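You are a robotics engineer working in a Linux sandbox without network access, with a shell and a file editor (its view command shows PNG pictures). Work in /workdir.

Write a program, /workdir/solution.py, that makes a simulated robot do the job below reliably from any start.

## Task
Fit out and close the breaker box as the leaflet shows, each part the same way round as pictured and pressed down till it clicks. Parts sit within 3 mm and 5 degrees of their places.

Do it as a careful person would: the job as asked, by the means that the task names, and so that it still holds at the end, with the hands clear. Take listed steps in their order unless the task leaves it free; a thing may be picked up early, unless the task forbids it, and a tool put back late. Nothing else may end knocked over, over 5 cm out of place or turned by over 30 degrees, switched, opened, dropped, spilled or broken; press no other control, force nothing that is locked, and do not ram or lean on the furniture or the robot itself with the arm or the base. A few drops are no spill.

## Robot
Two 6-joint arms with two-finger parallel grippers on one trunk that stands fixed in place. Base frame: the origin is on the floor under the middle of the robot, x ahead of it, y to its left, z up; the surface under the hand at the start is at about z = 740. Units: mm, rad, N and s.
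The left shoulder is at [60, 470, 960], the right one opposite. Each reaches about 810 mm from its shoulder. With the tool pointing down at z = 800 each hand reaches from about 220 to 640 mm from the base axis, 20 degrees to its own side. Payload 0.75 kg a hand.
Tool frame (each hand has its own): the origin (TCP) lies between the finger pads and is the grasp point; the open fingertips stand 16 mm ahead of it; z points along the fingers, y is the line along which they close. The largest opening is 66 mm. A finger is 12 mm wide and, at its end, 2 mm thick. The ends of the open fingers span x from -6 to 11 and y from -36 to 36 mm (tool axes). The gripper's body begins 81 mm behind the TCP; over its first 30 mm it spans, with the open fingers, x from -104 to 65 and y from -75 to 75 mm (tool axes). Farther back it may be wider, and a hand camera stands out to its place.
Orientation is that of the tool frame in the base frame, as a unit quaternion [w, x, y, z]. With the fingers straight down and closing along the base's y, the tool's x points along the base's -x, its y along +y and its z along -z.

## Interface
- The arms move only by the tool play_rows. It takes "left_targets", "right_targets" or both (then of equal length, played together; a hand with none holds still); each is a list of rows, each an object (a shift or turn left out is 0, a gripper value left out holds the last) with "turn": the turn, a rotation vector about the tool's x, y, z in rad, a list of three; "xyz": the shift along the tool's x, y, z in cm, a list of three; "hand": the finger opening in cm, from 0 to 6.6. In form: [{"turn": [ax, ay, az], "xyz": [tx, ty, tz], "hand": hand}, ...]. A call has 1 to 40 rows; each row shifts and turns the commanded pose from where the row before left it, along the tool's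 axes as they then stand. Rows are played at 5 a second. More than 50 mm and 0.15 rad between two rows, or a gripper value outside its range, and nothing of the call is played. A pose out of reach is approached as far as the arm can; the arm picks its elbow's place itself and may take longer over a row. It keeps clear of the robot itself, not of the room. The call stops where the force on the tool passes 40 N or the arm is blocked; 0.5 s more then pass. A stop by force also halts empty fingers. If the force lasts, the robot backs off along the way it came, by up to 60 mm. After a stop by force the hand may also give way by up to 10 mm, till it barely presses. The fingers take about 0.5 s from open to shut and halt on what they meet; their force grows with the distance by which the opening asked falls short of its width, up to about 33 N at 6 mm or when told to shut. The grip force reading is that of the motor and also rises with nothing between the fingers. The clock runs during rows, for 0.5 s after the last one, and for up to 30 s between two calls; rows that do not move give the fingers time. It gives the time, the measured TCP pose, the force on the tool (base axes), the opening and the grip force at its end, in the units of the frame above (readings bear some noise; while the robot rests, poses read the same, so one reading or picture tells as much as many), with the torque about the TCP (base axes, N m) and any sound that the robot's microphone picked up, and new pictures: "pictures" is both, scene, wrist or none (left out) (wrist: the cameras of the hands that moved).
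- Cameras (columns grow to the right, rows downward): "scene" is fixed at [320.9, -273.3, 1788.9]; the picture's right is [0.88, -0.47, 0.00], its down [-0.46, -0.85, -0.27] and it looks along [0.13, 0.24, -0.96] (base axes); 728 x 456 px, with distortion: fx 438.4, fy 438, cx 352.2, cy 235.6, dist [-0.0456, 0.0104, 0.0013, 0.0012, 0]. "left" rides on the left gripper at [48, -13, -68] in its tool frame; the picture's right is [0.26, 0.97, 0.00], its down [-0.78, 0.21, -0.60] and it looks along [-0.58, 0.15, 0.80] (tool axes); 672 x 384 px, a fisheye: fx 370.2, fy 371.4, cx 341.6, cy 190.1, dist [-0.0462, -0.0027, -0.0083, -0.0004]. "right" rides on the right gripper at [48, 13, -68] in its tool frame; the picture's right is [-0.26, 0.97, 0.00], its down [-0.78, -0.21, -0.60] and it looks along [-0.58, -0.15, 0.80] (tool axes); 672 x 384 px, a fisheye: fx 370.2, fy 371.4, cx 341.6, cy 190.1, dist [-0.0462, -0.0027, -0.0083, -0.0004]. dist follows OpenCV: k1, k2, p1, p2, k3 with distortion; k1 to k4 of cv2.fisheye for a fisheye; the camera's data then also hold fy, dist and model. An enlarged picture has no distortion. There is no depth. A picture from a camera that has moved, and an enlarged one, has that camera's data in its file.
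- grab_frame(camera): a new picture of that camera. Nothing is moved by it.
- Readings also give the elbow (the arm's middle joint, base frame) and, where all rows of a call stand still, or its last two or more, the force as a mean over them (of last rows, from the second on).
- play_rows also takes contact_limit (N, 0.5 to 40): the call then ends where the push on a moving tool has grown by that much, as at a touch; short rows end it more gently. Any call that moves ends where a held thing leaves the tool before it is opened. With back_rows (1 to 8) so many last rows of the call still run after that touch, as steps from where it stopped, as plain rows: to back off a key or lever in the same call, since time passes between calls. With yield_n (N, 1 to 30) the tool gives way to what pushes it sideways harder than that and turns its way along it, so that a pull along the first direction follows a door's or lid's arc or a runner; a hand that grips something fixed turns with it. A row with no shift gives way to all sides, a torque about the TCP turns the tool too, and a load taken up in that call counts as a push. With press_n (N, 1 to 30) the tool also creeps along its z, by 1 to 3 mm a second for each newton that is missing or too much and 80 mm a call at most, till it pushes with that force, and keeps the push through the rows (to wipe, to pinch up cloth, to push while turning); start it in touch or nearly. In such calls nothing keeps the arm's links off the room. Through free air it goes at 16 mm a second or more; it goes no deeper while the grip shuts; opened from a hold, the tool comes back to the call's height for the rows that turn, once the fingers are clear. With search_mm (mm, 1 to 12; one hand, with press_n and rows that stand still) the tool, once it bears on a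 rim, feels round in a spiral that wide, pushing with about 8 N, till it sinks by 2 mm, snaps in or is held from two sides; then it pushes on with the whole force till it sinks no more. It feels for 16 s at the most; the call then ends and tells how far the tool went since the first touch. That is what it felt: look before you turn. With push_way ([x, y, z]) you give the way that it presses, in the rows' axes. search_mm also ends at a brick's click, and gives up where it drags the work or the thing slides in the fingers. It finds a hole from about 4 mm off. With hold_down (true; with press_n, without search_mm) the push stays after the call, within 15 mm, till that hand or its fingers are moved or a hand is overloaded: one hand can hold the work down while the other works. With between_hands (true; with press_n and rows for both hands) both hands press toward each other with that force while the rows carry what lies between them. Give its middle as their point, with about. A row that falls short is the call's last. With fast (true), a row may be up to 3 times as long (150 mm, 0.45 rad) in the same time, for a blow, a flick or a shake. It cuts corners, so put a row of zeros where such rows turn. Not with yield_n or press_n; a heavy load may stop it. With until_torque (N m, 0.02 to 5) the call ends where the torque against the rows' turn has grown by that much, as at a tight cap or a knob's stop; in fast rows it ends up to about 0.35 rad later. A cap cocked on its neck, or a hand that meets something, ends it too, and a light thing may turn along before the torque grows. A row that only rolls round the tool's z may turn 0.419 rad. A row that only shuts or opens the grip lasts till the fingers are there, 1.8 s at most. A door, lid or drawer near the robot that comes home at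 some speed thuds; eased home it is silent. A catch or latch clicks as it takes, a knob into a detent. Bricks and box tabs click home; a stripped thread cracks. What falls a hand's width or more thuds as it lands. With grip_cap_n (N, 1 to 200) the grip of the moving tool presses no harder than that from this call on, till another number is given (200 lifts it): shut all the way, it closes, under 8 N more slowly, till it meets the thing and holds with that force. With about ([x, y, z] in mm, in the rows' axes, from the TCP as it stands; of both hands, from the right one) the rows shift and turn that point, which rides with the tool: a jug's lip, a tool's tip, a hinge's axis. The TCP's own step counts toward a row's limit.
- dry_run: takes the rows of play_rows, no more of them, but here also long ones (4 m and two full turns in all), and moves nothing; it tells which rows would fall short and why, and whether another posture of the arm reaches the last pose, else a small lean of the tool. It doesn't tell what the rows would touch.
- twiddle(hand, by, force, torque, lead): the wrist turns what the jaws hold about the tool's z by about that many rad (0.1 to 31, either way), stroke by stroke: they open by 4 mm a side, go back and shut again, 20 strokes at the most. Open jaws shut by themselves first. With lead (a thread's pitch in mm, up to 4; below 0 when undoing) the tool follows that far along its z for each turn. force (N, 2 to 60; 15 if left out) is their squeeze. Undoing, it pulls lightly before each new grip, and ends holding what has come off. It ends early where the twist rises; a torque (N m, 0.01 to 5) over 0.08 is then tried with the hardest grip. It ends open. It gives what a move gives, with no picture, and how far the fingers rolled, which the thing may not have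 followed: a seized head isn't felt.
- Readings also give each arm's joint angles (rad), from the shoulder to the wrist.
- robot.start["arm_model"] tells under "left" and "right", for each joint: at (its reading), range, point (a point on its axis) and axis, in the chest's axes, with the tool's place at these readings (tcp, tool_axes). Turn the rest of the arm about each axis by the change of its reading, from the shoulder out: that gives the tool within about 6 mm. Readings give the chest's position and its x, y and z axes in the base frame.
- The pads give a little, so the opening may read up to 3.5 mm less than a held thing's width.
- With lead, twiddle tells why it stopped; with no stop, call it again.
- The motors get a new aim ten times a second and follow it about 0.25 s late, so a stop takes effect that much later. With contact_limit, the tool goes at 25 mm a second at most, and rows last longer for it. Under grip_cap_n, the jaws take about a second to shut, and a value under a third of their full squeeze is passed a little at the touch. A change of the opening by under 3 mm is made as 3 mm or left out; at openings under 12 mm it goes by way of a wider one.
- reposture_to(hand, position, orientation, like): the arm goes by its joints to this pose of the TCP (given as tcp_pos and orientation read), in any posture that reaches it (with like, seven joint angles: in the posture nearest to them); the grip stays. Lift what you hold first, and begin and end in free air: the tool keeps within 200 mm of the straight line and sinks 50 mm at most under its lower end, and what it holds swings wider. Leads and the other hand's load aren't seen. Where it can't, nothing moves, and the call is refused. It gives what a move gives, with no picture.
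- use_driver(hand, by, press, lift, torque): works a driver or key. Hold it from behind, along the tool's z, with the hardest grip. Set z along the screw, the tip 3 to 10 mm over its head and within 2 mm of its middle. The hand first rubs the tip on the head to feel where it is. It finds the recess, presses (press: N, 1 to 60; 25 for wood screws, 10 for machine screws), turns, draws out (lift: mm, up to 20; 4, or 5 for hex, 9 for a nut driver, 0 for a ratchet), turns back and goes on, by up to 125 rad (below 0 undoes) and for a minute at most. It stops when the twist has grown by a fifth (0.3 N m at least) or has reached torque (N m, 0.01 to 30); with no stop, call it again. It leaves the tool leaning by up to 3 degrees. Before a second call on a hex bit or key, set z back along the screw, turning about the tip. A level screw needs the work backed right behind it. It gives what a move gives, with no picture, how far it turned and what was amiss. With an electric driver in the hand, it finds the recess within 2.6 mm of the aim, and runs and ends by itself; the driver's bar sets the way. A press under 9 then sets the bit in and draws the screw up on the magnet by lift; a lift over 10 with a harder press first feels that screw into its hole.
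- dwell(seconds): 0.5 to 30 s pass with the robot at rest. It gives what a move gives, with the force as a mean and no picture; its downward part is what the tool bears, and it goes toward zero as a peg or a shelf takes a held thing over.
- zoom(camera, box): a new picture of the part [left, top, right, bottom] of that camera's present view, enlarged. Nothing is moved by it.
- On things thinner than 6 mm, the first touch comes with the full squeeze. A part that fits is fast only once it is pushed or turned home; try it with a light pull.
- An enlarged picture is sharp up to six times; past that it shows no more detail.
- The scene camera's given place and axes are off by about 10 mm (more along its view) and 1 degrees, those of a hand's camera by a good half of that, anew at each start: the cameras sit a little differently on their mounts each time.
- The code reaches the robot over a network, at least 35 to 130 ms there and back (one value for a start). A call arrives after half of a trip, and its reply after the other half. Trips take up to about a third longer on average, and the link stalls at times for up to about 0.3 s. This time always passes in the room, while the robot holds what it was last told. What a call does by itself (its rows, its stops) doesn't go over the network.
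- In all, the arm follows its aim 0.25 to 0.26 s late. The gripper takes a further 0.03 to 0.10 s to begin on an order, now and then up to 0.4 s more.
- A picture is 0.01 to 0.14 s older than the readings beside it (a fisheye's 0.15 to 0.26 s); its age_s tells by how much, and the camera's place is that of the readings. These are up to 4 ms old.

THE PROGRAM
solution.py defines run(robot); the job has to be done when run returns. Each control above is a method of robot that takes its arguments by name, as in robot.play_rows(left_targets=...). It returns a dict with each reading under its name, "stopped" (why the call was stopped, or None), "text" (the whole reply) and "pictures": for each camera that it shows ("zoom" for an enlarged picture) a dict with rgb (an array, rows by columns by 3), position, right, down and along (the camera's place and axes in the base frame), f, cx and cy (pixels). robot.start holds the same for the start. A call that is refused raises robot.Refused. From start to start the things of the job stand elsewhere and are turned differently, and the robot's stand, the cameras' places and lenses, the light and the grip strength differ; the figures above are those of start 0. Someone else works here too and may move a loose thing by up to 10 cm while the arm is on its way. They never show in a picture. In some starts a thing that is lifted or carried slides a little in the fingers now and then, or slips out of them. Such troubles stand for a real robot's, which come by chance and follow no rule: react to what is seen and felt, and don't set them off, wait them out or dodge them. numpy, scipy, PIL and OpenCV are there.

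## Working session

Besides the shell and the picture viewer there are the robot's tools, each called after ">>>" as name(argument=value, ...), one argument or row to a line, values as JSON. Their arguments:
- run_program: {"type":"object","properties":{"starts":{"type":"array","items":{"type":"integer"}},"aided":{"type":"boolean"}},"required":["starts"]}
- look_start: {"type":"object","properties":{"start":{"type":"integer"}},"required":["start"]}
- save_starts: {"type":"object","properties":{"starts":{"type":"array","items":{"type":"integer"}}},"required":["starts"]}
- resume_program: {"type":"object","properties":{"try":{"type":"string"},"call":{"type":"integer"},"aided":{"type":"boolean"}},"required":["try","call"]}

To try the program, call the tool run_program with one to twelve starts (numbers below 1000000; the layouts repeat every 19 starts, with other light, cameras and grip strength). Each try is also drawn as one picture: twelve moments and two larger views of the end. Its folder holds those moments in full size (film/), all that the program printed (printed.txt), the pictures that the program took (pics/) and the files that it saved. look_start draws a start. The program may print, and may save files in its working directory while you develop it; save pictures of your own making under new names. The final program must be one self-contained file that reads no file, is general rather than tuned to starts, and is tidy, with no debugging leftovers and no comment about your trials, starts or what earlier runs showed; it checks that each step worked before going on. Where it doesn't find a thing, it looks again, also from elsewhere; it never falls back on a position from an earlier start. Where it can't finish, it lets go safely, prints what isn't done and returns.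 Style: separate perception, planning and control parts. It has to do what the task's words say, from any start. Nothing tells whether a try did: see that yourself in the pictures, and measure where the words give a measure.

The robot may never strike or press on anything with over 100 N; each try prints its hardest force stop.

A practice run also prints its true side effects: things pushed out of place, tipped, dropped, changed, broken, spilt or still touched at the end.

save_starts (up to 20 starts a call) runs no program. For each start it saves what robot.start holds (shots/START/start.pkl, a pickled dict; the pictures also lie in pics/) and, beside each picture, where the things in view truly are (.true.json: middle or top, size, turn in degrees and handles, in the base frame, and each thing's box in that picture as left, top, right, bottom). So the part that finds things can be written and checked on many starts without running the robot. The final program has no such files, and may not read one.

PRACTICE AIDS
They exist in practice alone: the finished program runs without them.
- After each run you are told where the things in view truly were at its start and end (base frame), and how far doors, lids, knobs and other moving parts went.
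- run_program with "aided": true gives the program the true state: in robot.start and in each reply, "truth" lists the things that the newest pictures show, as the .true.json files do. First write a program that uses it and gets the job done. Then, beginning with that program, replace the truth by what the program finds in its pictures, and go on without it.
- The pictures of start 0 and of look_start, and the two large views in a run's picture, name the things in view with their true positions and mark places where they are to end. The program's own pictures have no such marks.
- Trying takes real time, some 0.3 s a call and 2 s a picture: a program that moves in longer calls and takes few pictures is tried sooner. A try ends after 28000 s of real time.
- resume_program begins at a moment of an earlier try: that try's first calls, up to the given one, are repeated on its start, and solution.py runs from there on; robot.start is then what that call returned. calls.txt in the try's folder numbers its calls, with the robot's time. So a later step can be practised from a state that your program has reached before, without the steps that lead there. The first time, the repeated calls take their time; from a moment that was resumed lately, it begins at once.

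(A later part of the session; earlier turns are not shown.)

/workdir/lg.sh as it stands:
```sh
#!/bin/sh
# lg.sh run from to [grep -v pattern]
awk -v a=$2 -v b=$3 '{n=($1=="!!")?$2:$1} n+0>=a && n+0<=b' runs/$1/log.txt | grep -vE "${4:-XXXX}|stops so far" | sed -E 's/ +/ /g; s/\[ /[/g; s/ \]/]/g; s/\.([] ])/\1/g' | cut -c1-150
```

>>> run_program(
  starts=[302,305,216,231,196,311],
  aided=true,
)

```text
start 302: the program ran to its end; ended at 1593 s after 1087 calls; force stops 0; side effects: none; picture: runs/064_start302/film.png
truly, at the start (base frame, mm): neutral bar middle [369.0, -163.0, 750.0], turned -83.0 degrees; earth bar middle [480.0, -230.0, 763.0], turned -90.0 degrees; cable entry middle [365.0, -98.0, 751.0], turned -164.0 degrees; cable entry middle [418.0, -180.0, 757.0], turned -90.0 degrees; red-lever main switch middle [669.0, 374.0, 766.0], turned 50.0 degrees; blue-lever safety switch middle [722.0, 274.0, 763.0], turned 0.0 degrees; orange-lever breaker middle [475.0, 350.0, 783.0], turned -90.0 degrees; black-lever breaker middle [475.0, 450.0, 783.0], turned -90.0 degrees; black-lever breaker middle [475.0, 300.0, 783.0], turned -90.0 degrees; green-lever breaker middle [475.0, 400.0, 783.0], turned -90.0 degrees; green-lever breaker middle [475.0, 250.0, 783.0], turned -90.0 degrees; comb busbar middle [428.0, 70.0, 763.0], turned -90.0 degrees; front cover middle [610.0, -210.0, 778.0], turned -90.0 degrees; blanking plate middle [418.0, -255.0, 754.0], turned -90.0 degrees; blanking plate middle [424.0, -349.0, 750.0], turned 85.0 degrees; breaker box board middle [540.0, 70.0, 748.0], turned -90.0 degrees
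truly, at the end (base frame, mm): neutral bar middle [655.0, 117.0, 766.0], turned -90.0 degrees; earth bar middle [655.0, 21.0, 766.0], turned -90.0 degrees; cable entry middle [520.0, 9.0, 763.0], turned 91.0 degrees; cable entry middle [520.0, 129.0, 763.0], turned -90.0 degrees; red-lever main switch middle [597.0, 150.0, 790.0], turned -90.0 degrees; blue-lever safety switch middle [597.0, 114.0, 789.0], turned -90.0 degrees; orange-lever breaker middle [597.0, 87.0, 790.0], turned -89.0 degrees; black-lever breaker middle [597.0, 69.0, 790.0], turned -90.0 degrees; black-lever breaker middle [597.0, 51.0, 790.0], turned -90.0 degrees; green-lever breaker middle [597.0, 15.0, 790.0], turned -90.0 degrees; green-lever breaker middle [597.0, 33.0, 790.0], turned -90.0 degrees; comb busbar middle [561.0, 60.0, 799.0], turned -90.0 degrees; front cover middle [597.0, 69.0, 802.0], turned -90.0 degrees; blanking plate middle [597.0, -3.0, 820.0], turned 90.0 degrees; blanking plate middle [597.0, -21.0, 820.0], turned -90.0 degrees; brown carton left bottom flap middle [433.0, -825.0, 748.0], turned to 0.0 degrees (shut 90.0, open 0.0)
truly, parts that move: brown carton left bottom flap turns from 90 (shut) to 0 (open) degrees: 0 at the start, 0 to 0 on the way, 0 at the end
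Setback: the blanking plate does not go home
The breaker box is fitted out and closed.

start 305: the program ran to its end; ended at 1707 s after 1161 calls; force stops 1, the hardest at 40 N; side effects: none; picture: runs/064_start305/film.png
truly, at the start (base frame, mm): neutral bar middle [480.0, -185.0, 763.0], turned -90.0 degrees; earth bar middle [480.0, -280.0, 763.0], turned -90.0 degrees; cable entry middle [418.0, -165.0, 757.0], turned -90.0 degrees; cable entry middle [375.0, -41.0, 753.0], turned -163.0 degrees; red-lever main switch middle [615.0, 365.0, 783.0], turned -90.0 degrees; blue-lever safety switch middle [667.0, 286.0, 766.0], turned 29.0 degrees; orange-lever breaker middle [475.0, 300.0, 783.0], turned -90.0 degrees; black-lever breaker middle [475.0, 400.0, 783.0], turned -90.0 degrees; black-lever breaker middle [475.0, 250.0, 783.0], turned -90.0 degrees; green-lever breaker middle [475.0, 350.0, 783.0], turned -90.0 degrees; green-lever breaker middle [475.0, 200.0, 783.0], turned -90.0 degrees; comb busbar middle [428.0, 20.0, 763.0], turned -90.0 degrees; front cover middle [610.0, -260.0, 778.0], turned -90.0 degrees; blanking plate middle [367.0, -291.0, 746.0], turned 173.0 degrees; blanking plate middle [401.0, -365.0, 754.0], turned 41.0 degrees; breaker box board middle [540.0, 20.0, 748.0], turned -90.0 degrees
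truly, at the end (base frame, mm): neutral bar middle [654.0, 68.0, 766.0], turned -90.0 degrees; earth bar middle [654.0, -28.0, 766.0], turned -90.0 degrees; cable entry middle [520.0, 80.0, 763.0], turned -90.0 degrees; cable entry middle [520.0, -40.0, 763.0], turned 90.0 degrees; red-lever main switch middle [596.0, 101.0, 790.0], turned -90.0 degrees; blue-lever safety switch middle [596.0, 65.0, 789.0], turned -90.0 degrees; orange-lever breaker middle [596.0, 38.0, 790.0], turned -90.0 degrees; black-lever breaker middle [596.0, 2.0, 790.0], turned -90.0 degrees; black-lever breaker middle [596.0, 20.0, 790.0], turned -90.0 degrees; green-lever breaker middle [596.0, -34.0, 790.0], turned -90.0 degrees; green-lever breaker middle [596.0, -16.0, 790.0], turned -91.0 degrees; comb busbar middle [561.0, 11.0, 799.0], turned -90.0 degrees; front cover middle [596.0, 20.0, 802.0], turned -90.0 degrees; blanking plate middle [596.0, -70.0, 820.0], turned -90.0 degrees; blanking plate middle [596.0, -52.0, 820.0], turned -91.0 degrees; brown carton left bottom flap middle [433.0, -875.0, 748.0], turned to 0.0 degrees (shut 90.0, open 0.0)
truly, parts that move: brown carton left bottom flap turns from 90 (shut) to 0 (open) degrees: 0 at the start, 0 to 0 on the way, 0 at the end
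The breaker box is fitted out and closed.

start 216: the program ran to its end; ended at 1132 s after 782 calls; force stops 0; side effects: none; picture: runs/064_start216/film.png
truly, at the start (base frame, mm): neutral bar middle [380.0, -285.0, 763.0], turned -90.0 degrees; earth bar middle [380.0, -380.0, 763.0], turned -90.0 degrees; cable entry middle [318.0, -265.0, 757.0], turned -90.0 degrees; cable entry middle [318.0, -330.0, 757.0], turned -90.0 degrees; red-lever main switch middle [542.0, 244.0, 786.0], turned -32.0 degrees; blue-lever safety switch middle [583.0, 131.0, 766.0], turned 35.0 degrees; orange-lever breaker middle [375.0, 200.0, 783.0], turned -90.0 degrees; black-lever breaker middle [375.0, 300.0, 783.0], turned -90.0 degrees; black-lever breaker middle [375.0, 150.0, 783.0], turned -90.0 degrees; green-lever breaker middle [375.0, 250.0, 783.0], turned -90.0 degrees; green-lever breaker middle [375.0, 100.0, 783.0], turned -90.0 degrees; comb busbar middle [329.0, -80.0, 763.0], turned -90.0 degrees; front cover middle [510.0, -360.0, 778.0], turned -90.0 degrees; blanking plate middle [318.0, -405.0, 754.0], turned -90.0 degrees; blanking plate middle [342.0, -496.0, 752.0], turned -61.0 degrees; breaker box board middle [440.0, -80.0, 748.0], turned -90.0 degrees
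truly, at the end (base frame, mm): neutral bar middle [554.0, -31.0, 766.0], turned 90.0 degrees; earth bar middle [554.0, -127.0, 766.0], turned 90.0 degrees; cable entry middle [420.0, -19.0, 763.0], turned 90.0 degrees; cable entry middle [419.0, -139.0, 763.0], turned -90.0 degrees; red-lever main switch middle [496.0, 2.0, 789.0], turned -89.0 degrees; blue-lever safety switch middle [496.0, -34.0, 789.0], turned -90.0 degrees; orange-lever breaker middle [496.0, -61.0, 790.0], turned -90.0 degrees; black-lever breaker middle [496.0, -97.0, 790.0], turned -91.0 degrees; black-lever breaker middle [496.0, -79.0, 790.0], turned -91.0 degrees; green-lever breaker middle [496.0, -133.0, 790.0], turned -90.0 degrees; green-lever breaker middle [496.0, -115.0, 790.0], turned -91.0 degrees; comb busbar middle [461.0, -88.0, 799.0], turned -90.0 degrees; front cover middle [496.0, -79.0, 802.0], turned -90.0 degrees; blanking plate middle [496.0, -169.0, 820.0], turned 90.0 degrees; blanking plate middle [496.0, -151.0, 820.0], turned 91.0 degrees; red tape gun middle [454.0, -781.0, 769.0], turned 10.0 degrees
The breaker box is fitted out and closed.

start 231: the program ran to its end; ended at 1748 s after 1199 calls; force stops 1, the hardest at 40 N; side effects: none; picture: runs/064_start231/film.png
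truly, at the start (base frame, mm): neutral bar middle [321.0, -76.0, 750.0], turned -88.0 degrees; earth bar middle [430.0, -330.0, 763.0], turned -90.0 degrees; cable entry middle [368.0, -215.0, 757.0], turned -90.0 degrees; cable entry middle [424.0, -183.0, 755.0], turned 176.0 degrees; red-lever main switch middle [659.0, 320.0, 764.0], turned 0.0 degrees; blue-lever safety switch middle [667.0, 136.0, 763.0], turned 0.0 degrees; orange-lever breaker middle [425.0, 250.0, 783.0], turned -90.0 degrees; black-lever breaker middle [425.0, 350.0, 783.0], turned -90.0 degrees; black-lever breaker middle [425.0, 200.0, 783.0], turned -90.0 degrees; green-lever breaker middle [425.0, 300.0, 783.0], turned -90.0 degrees; green-lever breaker middle [425.0, 150.0, 783.0], turned -90.0 degrees; comb busbar middle [379.0, -30.0, 763.0], turned -90.0 degrees; front cover middle [560.0, -310.0, 778.0], turned -90.0 degrees; blanking plate middle [368.0, -355.0, 754.0], turned -90.0 degrees; blanking plate middle [428.0, -417.0, 754.0], turned -123.0 degrees; breaker box board middle [490.0, -30.0, 748.0], turned -90.0 degrees
truly, at the end (base frame, mm): neutral bar middle [604.0, 19.0, 766.0], turned 90.0 degrees; earth bar middle [604.0, -77.0, 766.0], turned 90.0 degrees; cable entry middle [469.0, 31.0, 763.0], turned -90.0 degrees; cable entry middle [469.0, -89.0, 763.0], turned 91.0 degrees; red-lever main switch middle [546.0, 52.0, 790.0], turned -90.0 degrees; blue-lever safety switch middle [545.0, 17.0, 790.0], turned -90.0 degrees; orange-lever breaker middle [546.0, -11.0, 790.0], turned -90.0 degrees; black-lever breaker middle [546.0, -29.0, 790.0], turned -90.0 degrees; black-lever breaker middle [546.0, -47.0, 789.0], turned -91.0 degrees; green-lever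 breaker middle [546.0, -83.0, 790.0], turned -90.0 degrees; green-lever breaker middle [546.0, -65.0, 790.0], turned -90.0 degrees; comb busbar middle [510.0, -38.0, 799.0], turned -89.0 degrees; front cover middle [546.0, -29.0, 802.0], turned -90.0 degrees; blanking plate middle [546.0, -119.0, 820.0], turned -90.0 degrees; blanking plate middle [546.0, -101.0, 820.0], turned 90.0 degrees; brown carton left bottom flap middle [383.0, -925.0, 748.0], turned to 0.0 degrees (shut 90.0, open 0.0)
truly, parts that move: brown carton left bottom flap turns from 90 (shut) to 0 (open) degrees: 0 at the start, 0 to 0 on the way, 0 at the end
Setback: the fingers were held up
The breaker box is fitted out and closed.

start 196: the program ran to its end; ended at 1215 s after 812 calls; force stops 0; side effects: none; picture: runs/064_start196/film.png
truly, at the start (base frame, mm): neutral bar middle [380.0, -135.0, 763.0], turned -90.0 degrees; earth bar middle [380.0, -230.0, 763.0], turned -90.0 degrees; cable entry middle [318.0, -115.0, 757.0], turned -90.0 degrees; cable entry middle [318.0, -180.0, 757.0], turned -90.0 degrees; red-lever main switch middle [515.0, 415.0, 783.0], turned -90.0 degrees; blue-lever safety switch middle [578.0, 324.0, 766.0], turned -8.0 degrees; orange-lever breaker middle [375.0, 350.0, 783.0], turned -90.0 degrees; black-lever breaker middle [375.0, 450.0, 783.0], turned -90.0 degrees; black-lever breaker middle [375.0, 300.0, 783.0], turned -90.0 degrees; green-lever breaker middle [375.0, 400.0, 783.0], turned -90.0 degrees; green-lever breaker middle [375.0, 250.0, 783.0], turned -90.0 degrees; comb busbar middle [328.0, 70.0, 763.0], turned -90.0 degrees; front cover middle [510.0, -210.0, 778.0], turned -90.0 degrees; blanking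 plate middle [318.0, -255.0, 754.0], turned -90.0 degrees; blanking plate middle [306.0, -337.0, 754.0], turned -123.0 degrees; breaker box board middle [440.0, 70.0, 748.0], turned -90.0 degrees
truly, at the end (base frame, mm): neutral bar middle [552.0, 118.0, 766.0], turned -90.0 degrees; earth bar middle [552.0, 22.0, 766.0], turned 91.0 degrees; cable entry middle [418.0, 130.0, 763.0], turned -90.0 degrees; cable entry middle [418.0, 10.0, 763.0], turned -90.0 degrees; red-lever main switch middle [494.0, 151.0, 790.0], turned -90.0 degrees; blue-lever safety switch middle [494.0, 115.0, 790.0], turned -90.0 degrees; orange-lever breaker middle [494.0, 88.0, 789.0], turned -90.0 degrees; black-lever breaker middle [494.0, 52.0, 790.0], turned -90.0 degrees; black-lever breaker middle [494.0, 70.0, 790.0], turned -90.0 degrees; green-lever breaker middle [494.0, 16.0, 790.0], turned -90.0 degrees; green-lever breaker middle [494.0, 34.0, 790.0], turned -90.0 degrees; comb busbar middle [459.0, 61.0, 799.0], turned -91.0 degrees; front cover middle [494.0, 70.0, 802.0], turned -90.0 degrees; blanking plate middle [494.0, -2.0, 820.0], turned 89.0 degrees; blanking plate middle [494.0, -20.0, 820.0], turned 90.0 degrees; brown carton left bottom flap middle [333.0, -825.0, 748.0], turned to 0.0 degrees (shut 90.0, open 0.0)
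truly, parts that move: brown carton left bottom flap turns from 90 (shut) to 0 (open) degrees: 0 at the start, 0 to 0 on the way, 0 at the end
Setback: the cable entry is not where it was
The breaker box is fitted out and closed.

start 311: the program ran to its end; ended at 1156 s after 820 calls; force stops 0; side effects: none; picture: runs/064_start311/film.png
truly, at the start (base frame, mm): neutral bar middle [380.0, -285.0, 763.0], turned -90.0 degrees; earth bar middle [380.0, -380.0, 763.0], turned -90.0 degrees; cable entry middle [318.0, -265.0, 757.0], turned -90.0 degrees; cable entry middle [318.0, -330.0, 757.0], turned -90.0 degrees; red-lever main switch middle [542.0, 244.0, 786.0], turned -32.0 degrees; blue-lever safety switch middle [583.0, 130.0, 766.0], turned 35.0 degrees; orange-lever breaker middle [375.0, 200.0, 783.0], turned -90.0 degrees; black-lever breaker middle [375.0, 300.0, 783.0], turned -90.0 degrees; black-lever breaker middle [375.0, 150.0, 783.0], turned -90.0 degrees; green-lever breaker middle [375.0, 250.0, 783.0], turned -90.0 degrees; green-lever breaker middle [375.0, 100.0, 783.0], turned -90.0 degrees; comb busbar middle [329.0, -80.0, 763.0], turned -90.0 degrees; front cover middle [510.0, -360.0, 778.0], turned -90.0 degrees; blanking plate middle [318.0, -405.0, 754.0], turned -90.0 degrees; blanking plate middle [342.0, -496.0, 752.0], turned -61.0 degrees; breaker box board middle [440.0, -80.0, 748.0], turned -90.0 degrees
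truly, at the end (base frame, mm): neutral bar middle [553.0, -33.0, 766.0], turned -91.0 degrees; earth bar middle [553.0, -129.0, 766.0], turned 90.0 degrees; cable entry middle [419.0, -21.0, 763.0], turned 90.0 degrees; cable entry middle [419.0, -141.0, 763.0], turned -90.0 degrees; red-lever main switch middle [495.0, 0.0, 790.0], turned -89.0 degrees; blue-lever safety switch middle [495.0, -36.0, 790.0], turned -89.0 degrees; orange-lever breaker middle [495.0, -63.0, 789.0], turned -90.0 degrees; black-lever breaker middle [495.0, -99.0, 790.0], turned -90.0 degrees; black-lever breaker middle [495.0, -81.0, 790.0], turned -91.0 degrees; green-lever breaker middle [495.0, -135.0, 790.0], turned -90.0 degrees; green-lever breaker middle [495.0, -117.0, 790.0], turned -91.0 degrees; comb busbar middle [460.0, -90.0, 799.0], turned -90.0 degrees; front cover middle [495.0, -81.0, 802.0], turned -90.0 degrees; blanking plate middle [495.0, -153.0, 820.0], turned 90.0 degrees; blanking plate middle [495.0, -171.0, 820.0], turned 90.0 degrees; red tape gun middle [454.0, -781.0, 769.0], turned 10.0 degrees
Setback: the right arm was stopped: stopped in row 7 (right hand): the held thing left the tool; the commanded pose is now the measured one
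Setback: the right arm was stopped: stopped in row 5 (right hand): the held thing left the tool; the commanded pose is now the measured one
The breaker box is fitted out and closed.
```

```bash
cd /workdir && grep -E "SETBACK|PROPPED|TURNED|absent|dragged <base \[[56]|CRASH|FLIPPED|HIDDEN" runs/064_*/log.txt | sed -E 's/runs.064_start//; s/.log.txt//; s/ +/ /g' | cut -c1-160; grep -H "board?" runs/064_*/log.txt | awk '$4>1.3*$3' | cut -c1-120; grep -l "no hold on the busbar" runs/05[3-8]*/printed.txt
```

```text
196:125 absent <cable e [-122. -250. 9.] t1/0 err [ 2.8 -52.6 -0. ] dy-2> v125
196:125 SETBACK the cable entry is not where it was 
231:331 SETBACK the fingers were held up 
231:762 dragged <base [56. 1. 19.] t1> v762
231:937 dragged <base [56. 2. 19.] t1> v937
302:989 SETBACK the blanking plate does not go home 
302:1083 dragged <base [56. -1. 19.] t0> v1083
305:1157 dragged <base [56. -0. 19.] t0> v1157
311:368 SETBACK the right arm was stopped: stopped in row 7 (right hand): the held thing left the tool; the commanded pose is now the measured one 
311:540 SETBACK the right arm was stopped: stopped in row 5 (right hand): the held thing left the tool; the commanded pose is now the measured one 
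runs/056_start256/printed.txt
runs/056_start257/printed.txt
runs/056_start261/printed.txt
```

```bash
cd /workdir && ./lg.sh 064_start231 895 940 "fit \[|travel|lower|haul"; echo; ./lg.sh 064_start302 955 990 "fit \[|travel|held"; echo; ./lg.sh 064_start231 315 332 "fit \[|travel|held"
```

```text
 !! 895 ['heard: snap'] None
895 wiggle 0 [0.1 -1.8 0.8] [-16.7 -10.9 13.5] 44.20
898 ===== t=1344 real=1436 cpu=76 mem=266 green breaker
900 base? 0.44 0.40 [-0 -1.6 0] <base [56 1 19] t0/0 err [0 0.2 0.1] dy0> v900
914 board? 0.49 0.51 [0.3 -0.4 -0] 0.05
915 base? 0.46 0.42 [0 -1.4 -0] <base [56 1 19] t0> v915
915 survey v915 <cover [70 -280 31] t0/0 err [-0.3 -0.6 0.6] dy-0> <green b [-65 330 35] t1/0 err [0.1 0.2 0.3] dy0> <green b [-65 180 36] t1/0 err [0
920 glance right 0.34 654 [0.2 0.4 0.1] base [55.7 1.7 0.3] [0 0.3 0]
926 at grasp [0.4 0.9 1.2] [-9.9 -8.6 3]
927 gripped 3.00 2.60 [0.4 0.9 1.2]
937 glance right 0.39 756 [-0.3 -0.3 -0.8] base [55.6 1.5 0.5] [-0.1 0.8 -0.2]
937 dragged <base [56 2 19] t1> v937
938 base? 0.43 0.40 [-0.1 -0.5 -0] <base [56 1 19] t1> v938

955 lower 0.00 [-1.6 -0.2 -0.8] [-3.7 -1.2 4.2]
956 at grasp [-0.3 0 -0.8] [-0.4 -0.1 0.7]
957 gripped 50.00 48.90 [1.4 -0.3 -0.8]
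958 lifted 30 [0.8 -0.3 30.6]
960 glance right 0.40 188 [0.2 -0.2 0.1] base [-50.1 -0.6 6.1] [0.1 3.3 0.7]
960 carrying <blankin [-114 -419 32] t31/40 err [-0 0.5 0.3]> v960 
960 shift in hand [0.1 -0.1 -0 0.2 0.5 -0.3]
960 put True [-45 -90.3 71.8] [0.1 -0 1]
965 glance right 0.50 716 [-0.3 0.1 -0.2] base [-50 -0.8 6.1] [0.1 3.3 0.7]
965 carrying <blankin [-46 -94 102] t3/9 err [-0.6 -0.4 -1] dy0> v965 
965 lined up [-0.8 0.6 0.3]
969 glance right 0.47 734 [-0.5 0.2 -0.2] base [-49.9 -0.7 6.1] [0.1 3.3 0.8]
969 carrying <blankin [-45 -91 84] t3/9 err [0.1 -0.4 -0.1] dy-1> v969 
969 lined up [-0.3 0.1 0.2]
970 lower 3.48 [0.3 -1.4 2.5] [2.1 -0.8 4.8]
971 lower 0.74 [1.1 -0.9 3.3] [-1.6 -3.7 4.8]
972 lower -2.00 [1 -0.3 2.5] [-6.4 -6.5 6.8]
973 wiggle 0 [1.4 -0.5 3.4] [-14.4 -11.1 8.7] 48.90
974 wiggle 1.50 [-0.2 -1.6 0.6] [19 13.6 -0.9] 48.90
975 base? 0.56 0.52 [0.6 0 0.1] <base [-48 -1 25] t3/3 err [-0.2 0.3 1] dy-0> v975
977 glance right 0.49 780 [0.7 -0.1 0.7] base [-49.8 -0.4 6] [0.2 3.4 0.8]
977 carrying <blankin [-45 -91 79] t3/10 err [-0.8 -0.1 -0.2] dy0> v977 
977 re-aimed [-0.4 -1 1.5] [0.6 0.4 -0.3]
978 slide [2 -0.5 4.1] [16.1 9.1 -1.1]
979 press 10.00 [0.2 -1.4 0.9] [2.9 1 10.7] 48.90
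980 press 14.00 [0.7 -1.7 0.7] [2.7 0.8 17.8] 48.90
981 press 18.00 [0.7 -1.7 0.7] [-1.2 -0.6 19.5] 48.90
982 press 22.00 [0.7 -1.7 0.7] [4.1 4.5 21.5] 48.90
983 press 26.00 [0.8 -1.7 0.4] [4.8 4.1 25.2] 48.90
987 base? 0.56 0.52 [0.5 -0.3 0.1] <base [-48 -1 25] t3/3 err [-0.2 0.3 0.9] dy-0> v987
989 glance right 0.50 736 [-0.4 0.2 0.1] base [-49.8 -0.2 6] [0.2 3.5 0.9]
989 carrying <blankin [-45 -90 87] t3/7 err [-0.7 -0.4 -1.1] dy0> v989 
989 SETBACK the blanking plate does not go home 

315 lower 8.93 [0 1.1 11.1] [-10.1 -5.3 6.6]
316 lower 6.32 [0.8 1.1 10.6] [-4.8 -3.2 11.2]
317 lower 3.71 [1.4 0.9 10.4] [-4.6 -2.5 14.9]
326 glance right 0.54 516 [0.1 -0.4 -0.2] base [-13.6 1.1 3.6] [0.1 2.7 -0.9]
326 lying <neutral [-82 -200 7] t93/90 err [0.6 0.4 -4.9]> v326 right 52.00 6.85
329 lower 4.65 [0.5 0.9 6.5] [-1.2 0.2 6.4]
330 lower 2.32 [1.1 0.9 5.9] [-4 -1.7 11.7]
331 lower 0.00 [1.4 1.5 5.8] [-7.2 -2.6 17.7]
331 at grasp [1.4 1.5 5.8] [-7.2 -2.6 17.7]
```

```bash
cd /workdir && ./lg.sh 064_start231 300 400 "travel|held|lower|glance|carrying" | head -60
```

```text
301 fit [1 1] [0.9 0.9] [0.9 0.9] [1 1] 0.47
301 lying <neutral [-169 -46 2] t114/114 err [0.6 0.5 0.1]> v301 right 52.00 10.29
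306 at grasp [-1.2 0.6 0.4] [-4.6 -7 0.7]
307 gripped 52.00 50.90 [-0.3 1 0.4]
308 lifted 30 [0.5 0.2 29.9]
310 shift in hand [-0 0 -0 0 -0.9 -0.3]
310 put False [-69 -201 5.8] [-1 0 0]
314 lined up [-0.3 -0.4 0]
326 fit [1] [0.8] [0.8] [0.8] 0.39
326 lying <neutral [-82 -200 7] t93/90 err [0.6 0.4 -4.9]> v326 right 52.00 6.85
331 at grasp [1.4 1.5 5.8] [-7.2 -2.6 17.7]
345 board? 0.46 0.46 [0.2 0.1 0] 0.02
346 base? 0.48 0.44 [-0.1 -0.2 0] <base [-13 1 22] t3> v346
346 stray? blanking plate 300 0.98
347 fit [1] [0.9] [0.9] [0.8] 0.42
348 fit [1] [0] [0] [1] 0.06
348 fit [1] [0] [0] [1] 0.06
349 fit [1] [0.9] [0.9] [0] 0.15
350 fit [1] [0.9] [0.9] [0] 0.19
351 fit [0.9] [0.9] [0.9] [1] 0.41
351 survey v351 <cover [70 -280 31] t0/0 err [-0.3 0.4 0.6] dy-0> <main sw [170 350 16] t90/89 err [-0.5 0.3 0]> <safety [177 165 15] t92/92 err [0.2 
353 base? 0.48 0.45 [-0.1 -0.2 0] <base [-13 1 22] t3> v353
358 fit [0.9 1] [0.8 0.9] [0.8 0.9] [1 1] 0.42
358 lying <neutral [-83 -200 6] t90/90 err [0.1 0.4 -5.7]> v358 right 30.00 9.72
363 at grasp [0.8 -0.1 0.6] [-0.8 -1.4 3.7]
364 gripped 30.00 28.80 [0.8 -0.5 0.2]
365 lifted 30 [0.4 -0 30.5]
367 shift in hand [0.6 -0.1 0.5 -0.1 0.9 -0.4]
367 put False [-113 -127.5 5.8] [1 0 0]
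371 lined up [-0.5 -0.6 -1.5]
387 fit [1] [0.9] [0.9] [0.7] 0.37
387 lying <neutral [-124 -120 6] t90/90 err [0.7 -0 -0.1]> v387 left 52.00 5.76
395 at grasp [1.2 0.1 0.5] [-0.1 -0.4 3.4]
396 gripped 52.00 50.90 [-0.1 -1.3 0.9]
397 lifted 30 [0.9 0 30.4]
399 shift in hand [-0.7 -0.1 -0.7 -0.1 -0.2 0.2]
399 put True [45.2 48.2 3.9] [0 -0 1]
```

View /workdir/runs/064_start231/v0326.jpg

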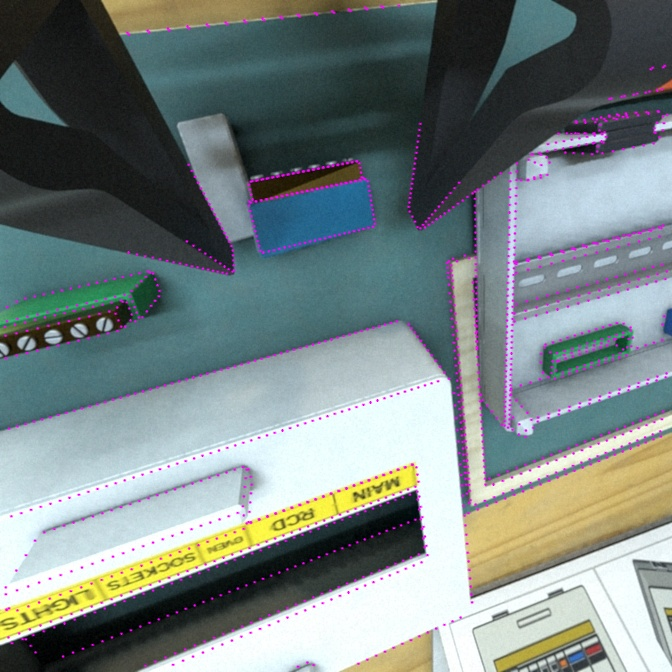

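```bash
cd /workdir && python3 mkfinal.py && cp solution.py bak/final064.py; grep -nE "trace|DEV|open\(|pickle|import " solution.py | head -20; sed -n 1,25p solution.py
```

```text
used once: ['MORPH_CLOSE', 'INTER_LINEAR', 'BORDER_REPLICATE', 'CC_STAT_AREA', 'run', '__dict__', '__len__'] long lines: 0 lines 2815
7:import contextlib
8:import functools
9:import itertools
10:from typing import NamedTuple
12:import cv2
13:import numpy as np
14:from scipy.linalg import block_diag
15:from scipy.ndimage import maximum_filter1d
16:from scipy.spatial import ConvexHull, KDTree
17:from scipy.spatial.transform import Rotation
115:    def __init__(self, vertices, material, traced=True):
123:                 if traced and face[i] < face[j]]
133:def box(x, y, z, material, corner=0.0, traced=True):
138:                  for s in itertools.product((-1, 1), repeat=3) for cut in cuts], material, traced)
154:              box((-198, 195), (-560, 440), (-30, -8), WOOD, traced=False)]
223:    return [Solid(np.vstack(rings[:2]), DARK), Solid(np.vstack(rings[1:]), DARK, traced=False)]
228:    return Solid([(x, end, z) for x, z in outline for end in y], material, traced=False)
233:    return [box(22, 75, (-104, -77), OTHER, traced=False),
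236:            box((-39, 22), 25, (-133, -88), OTHER, traced=False), box(36, 36, (-235, -133), OTHER, traced=False)]
754:    def outline(self, bodies, traced, spacing=6):
"""Fits out and closes the breaker box.

Sections: geometry, models, kinematics, perception, planning, control, the job.
Lengths are in mm.  Unless said otherwise, poses are 4x4 matrices in the board's frame:
origin in the middle of its top, x away from the robot, y to the left, z up.
"""
import contextlib
import functools
import itertools
from typing import NamedTuple

import cv2
import numpy as np
from scipy.linalg import block_diag
from scipy.ndimage import maximum_filter1d
from scipy.spatial import ConvexHull, KDTree
from scipy.spatial.transform import Rotation


# ======================================================================================
# Geometry
# ======================================================================================

DEG = np.pi / 180
X, Y, Z = np.eye(3)
```

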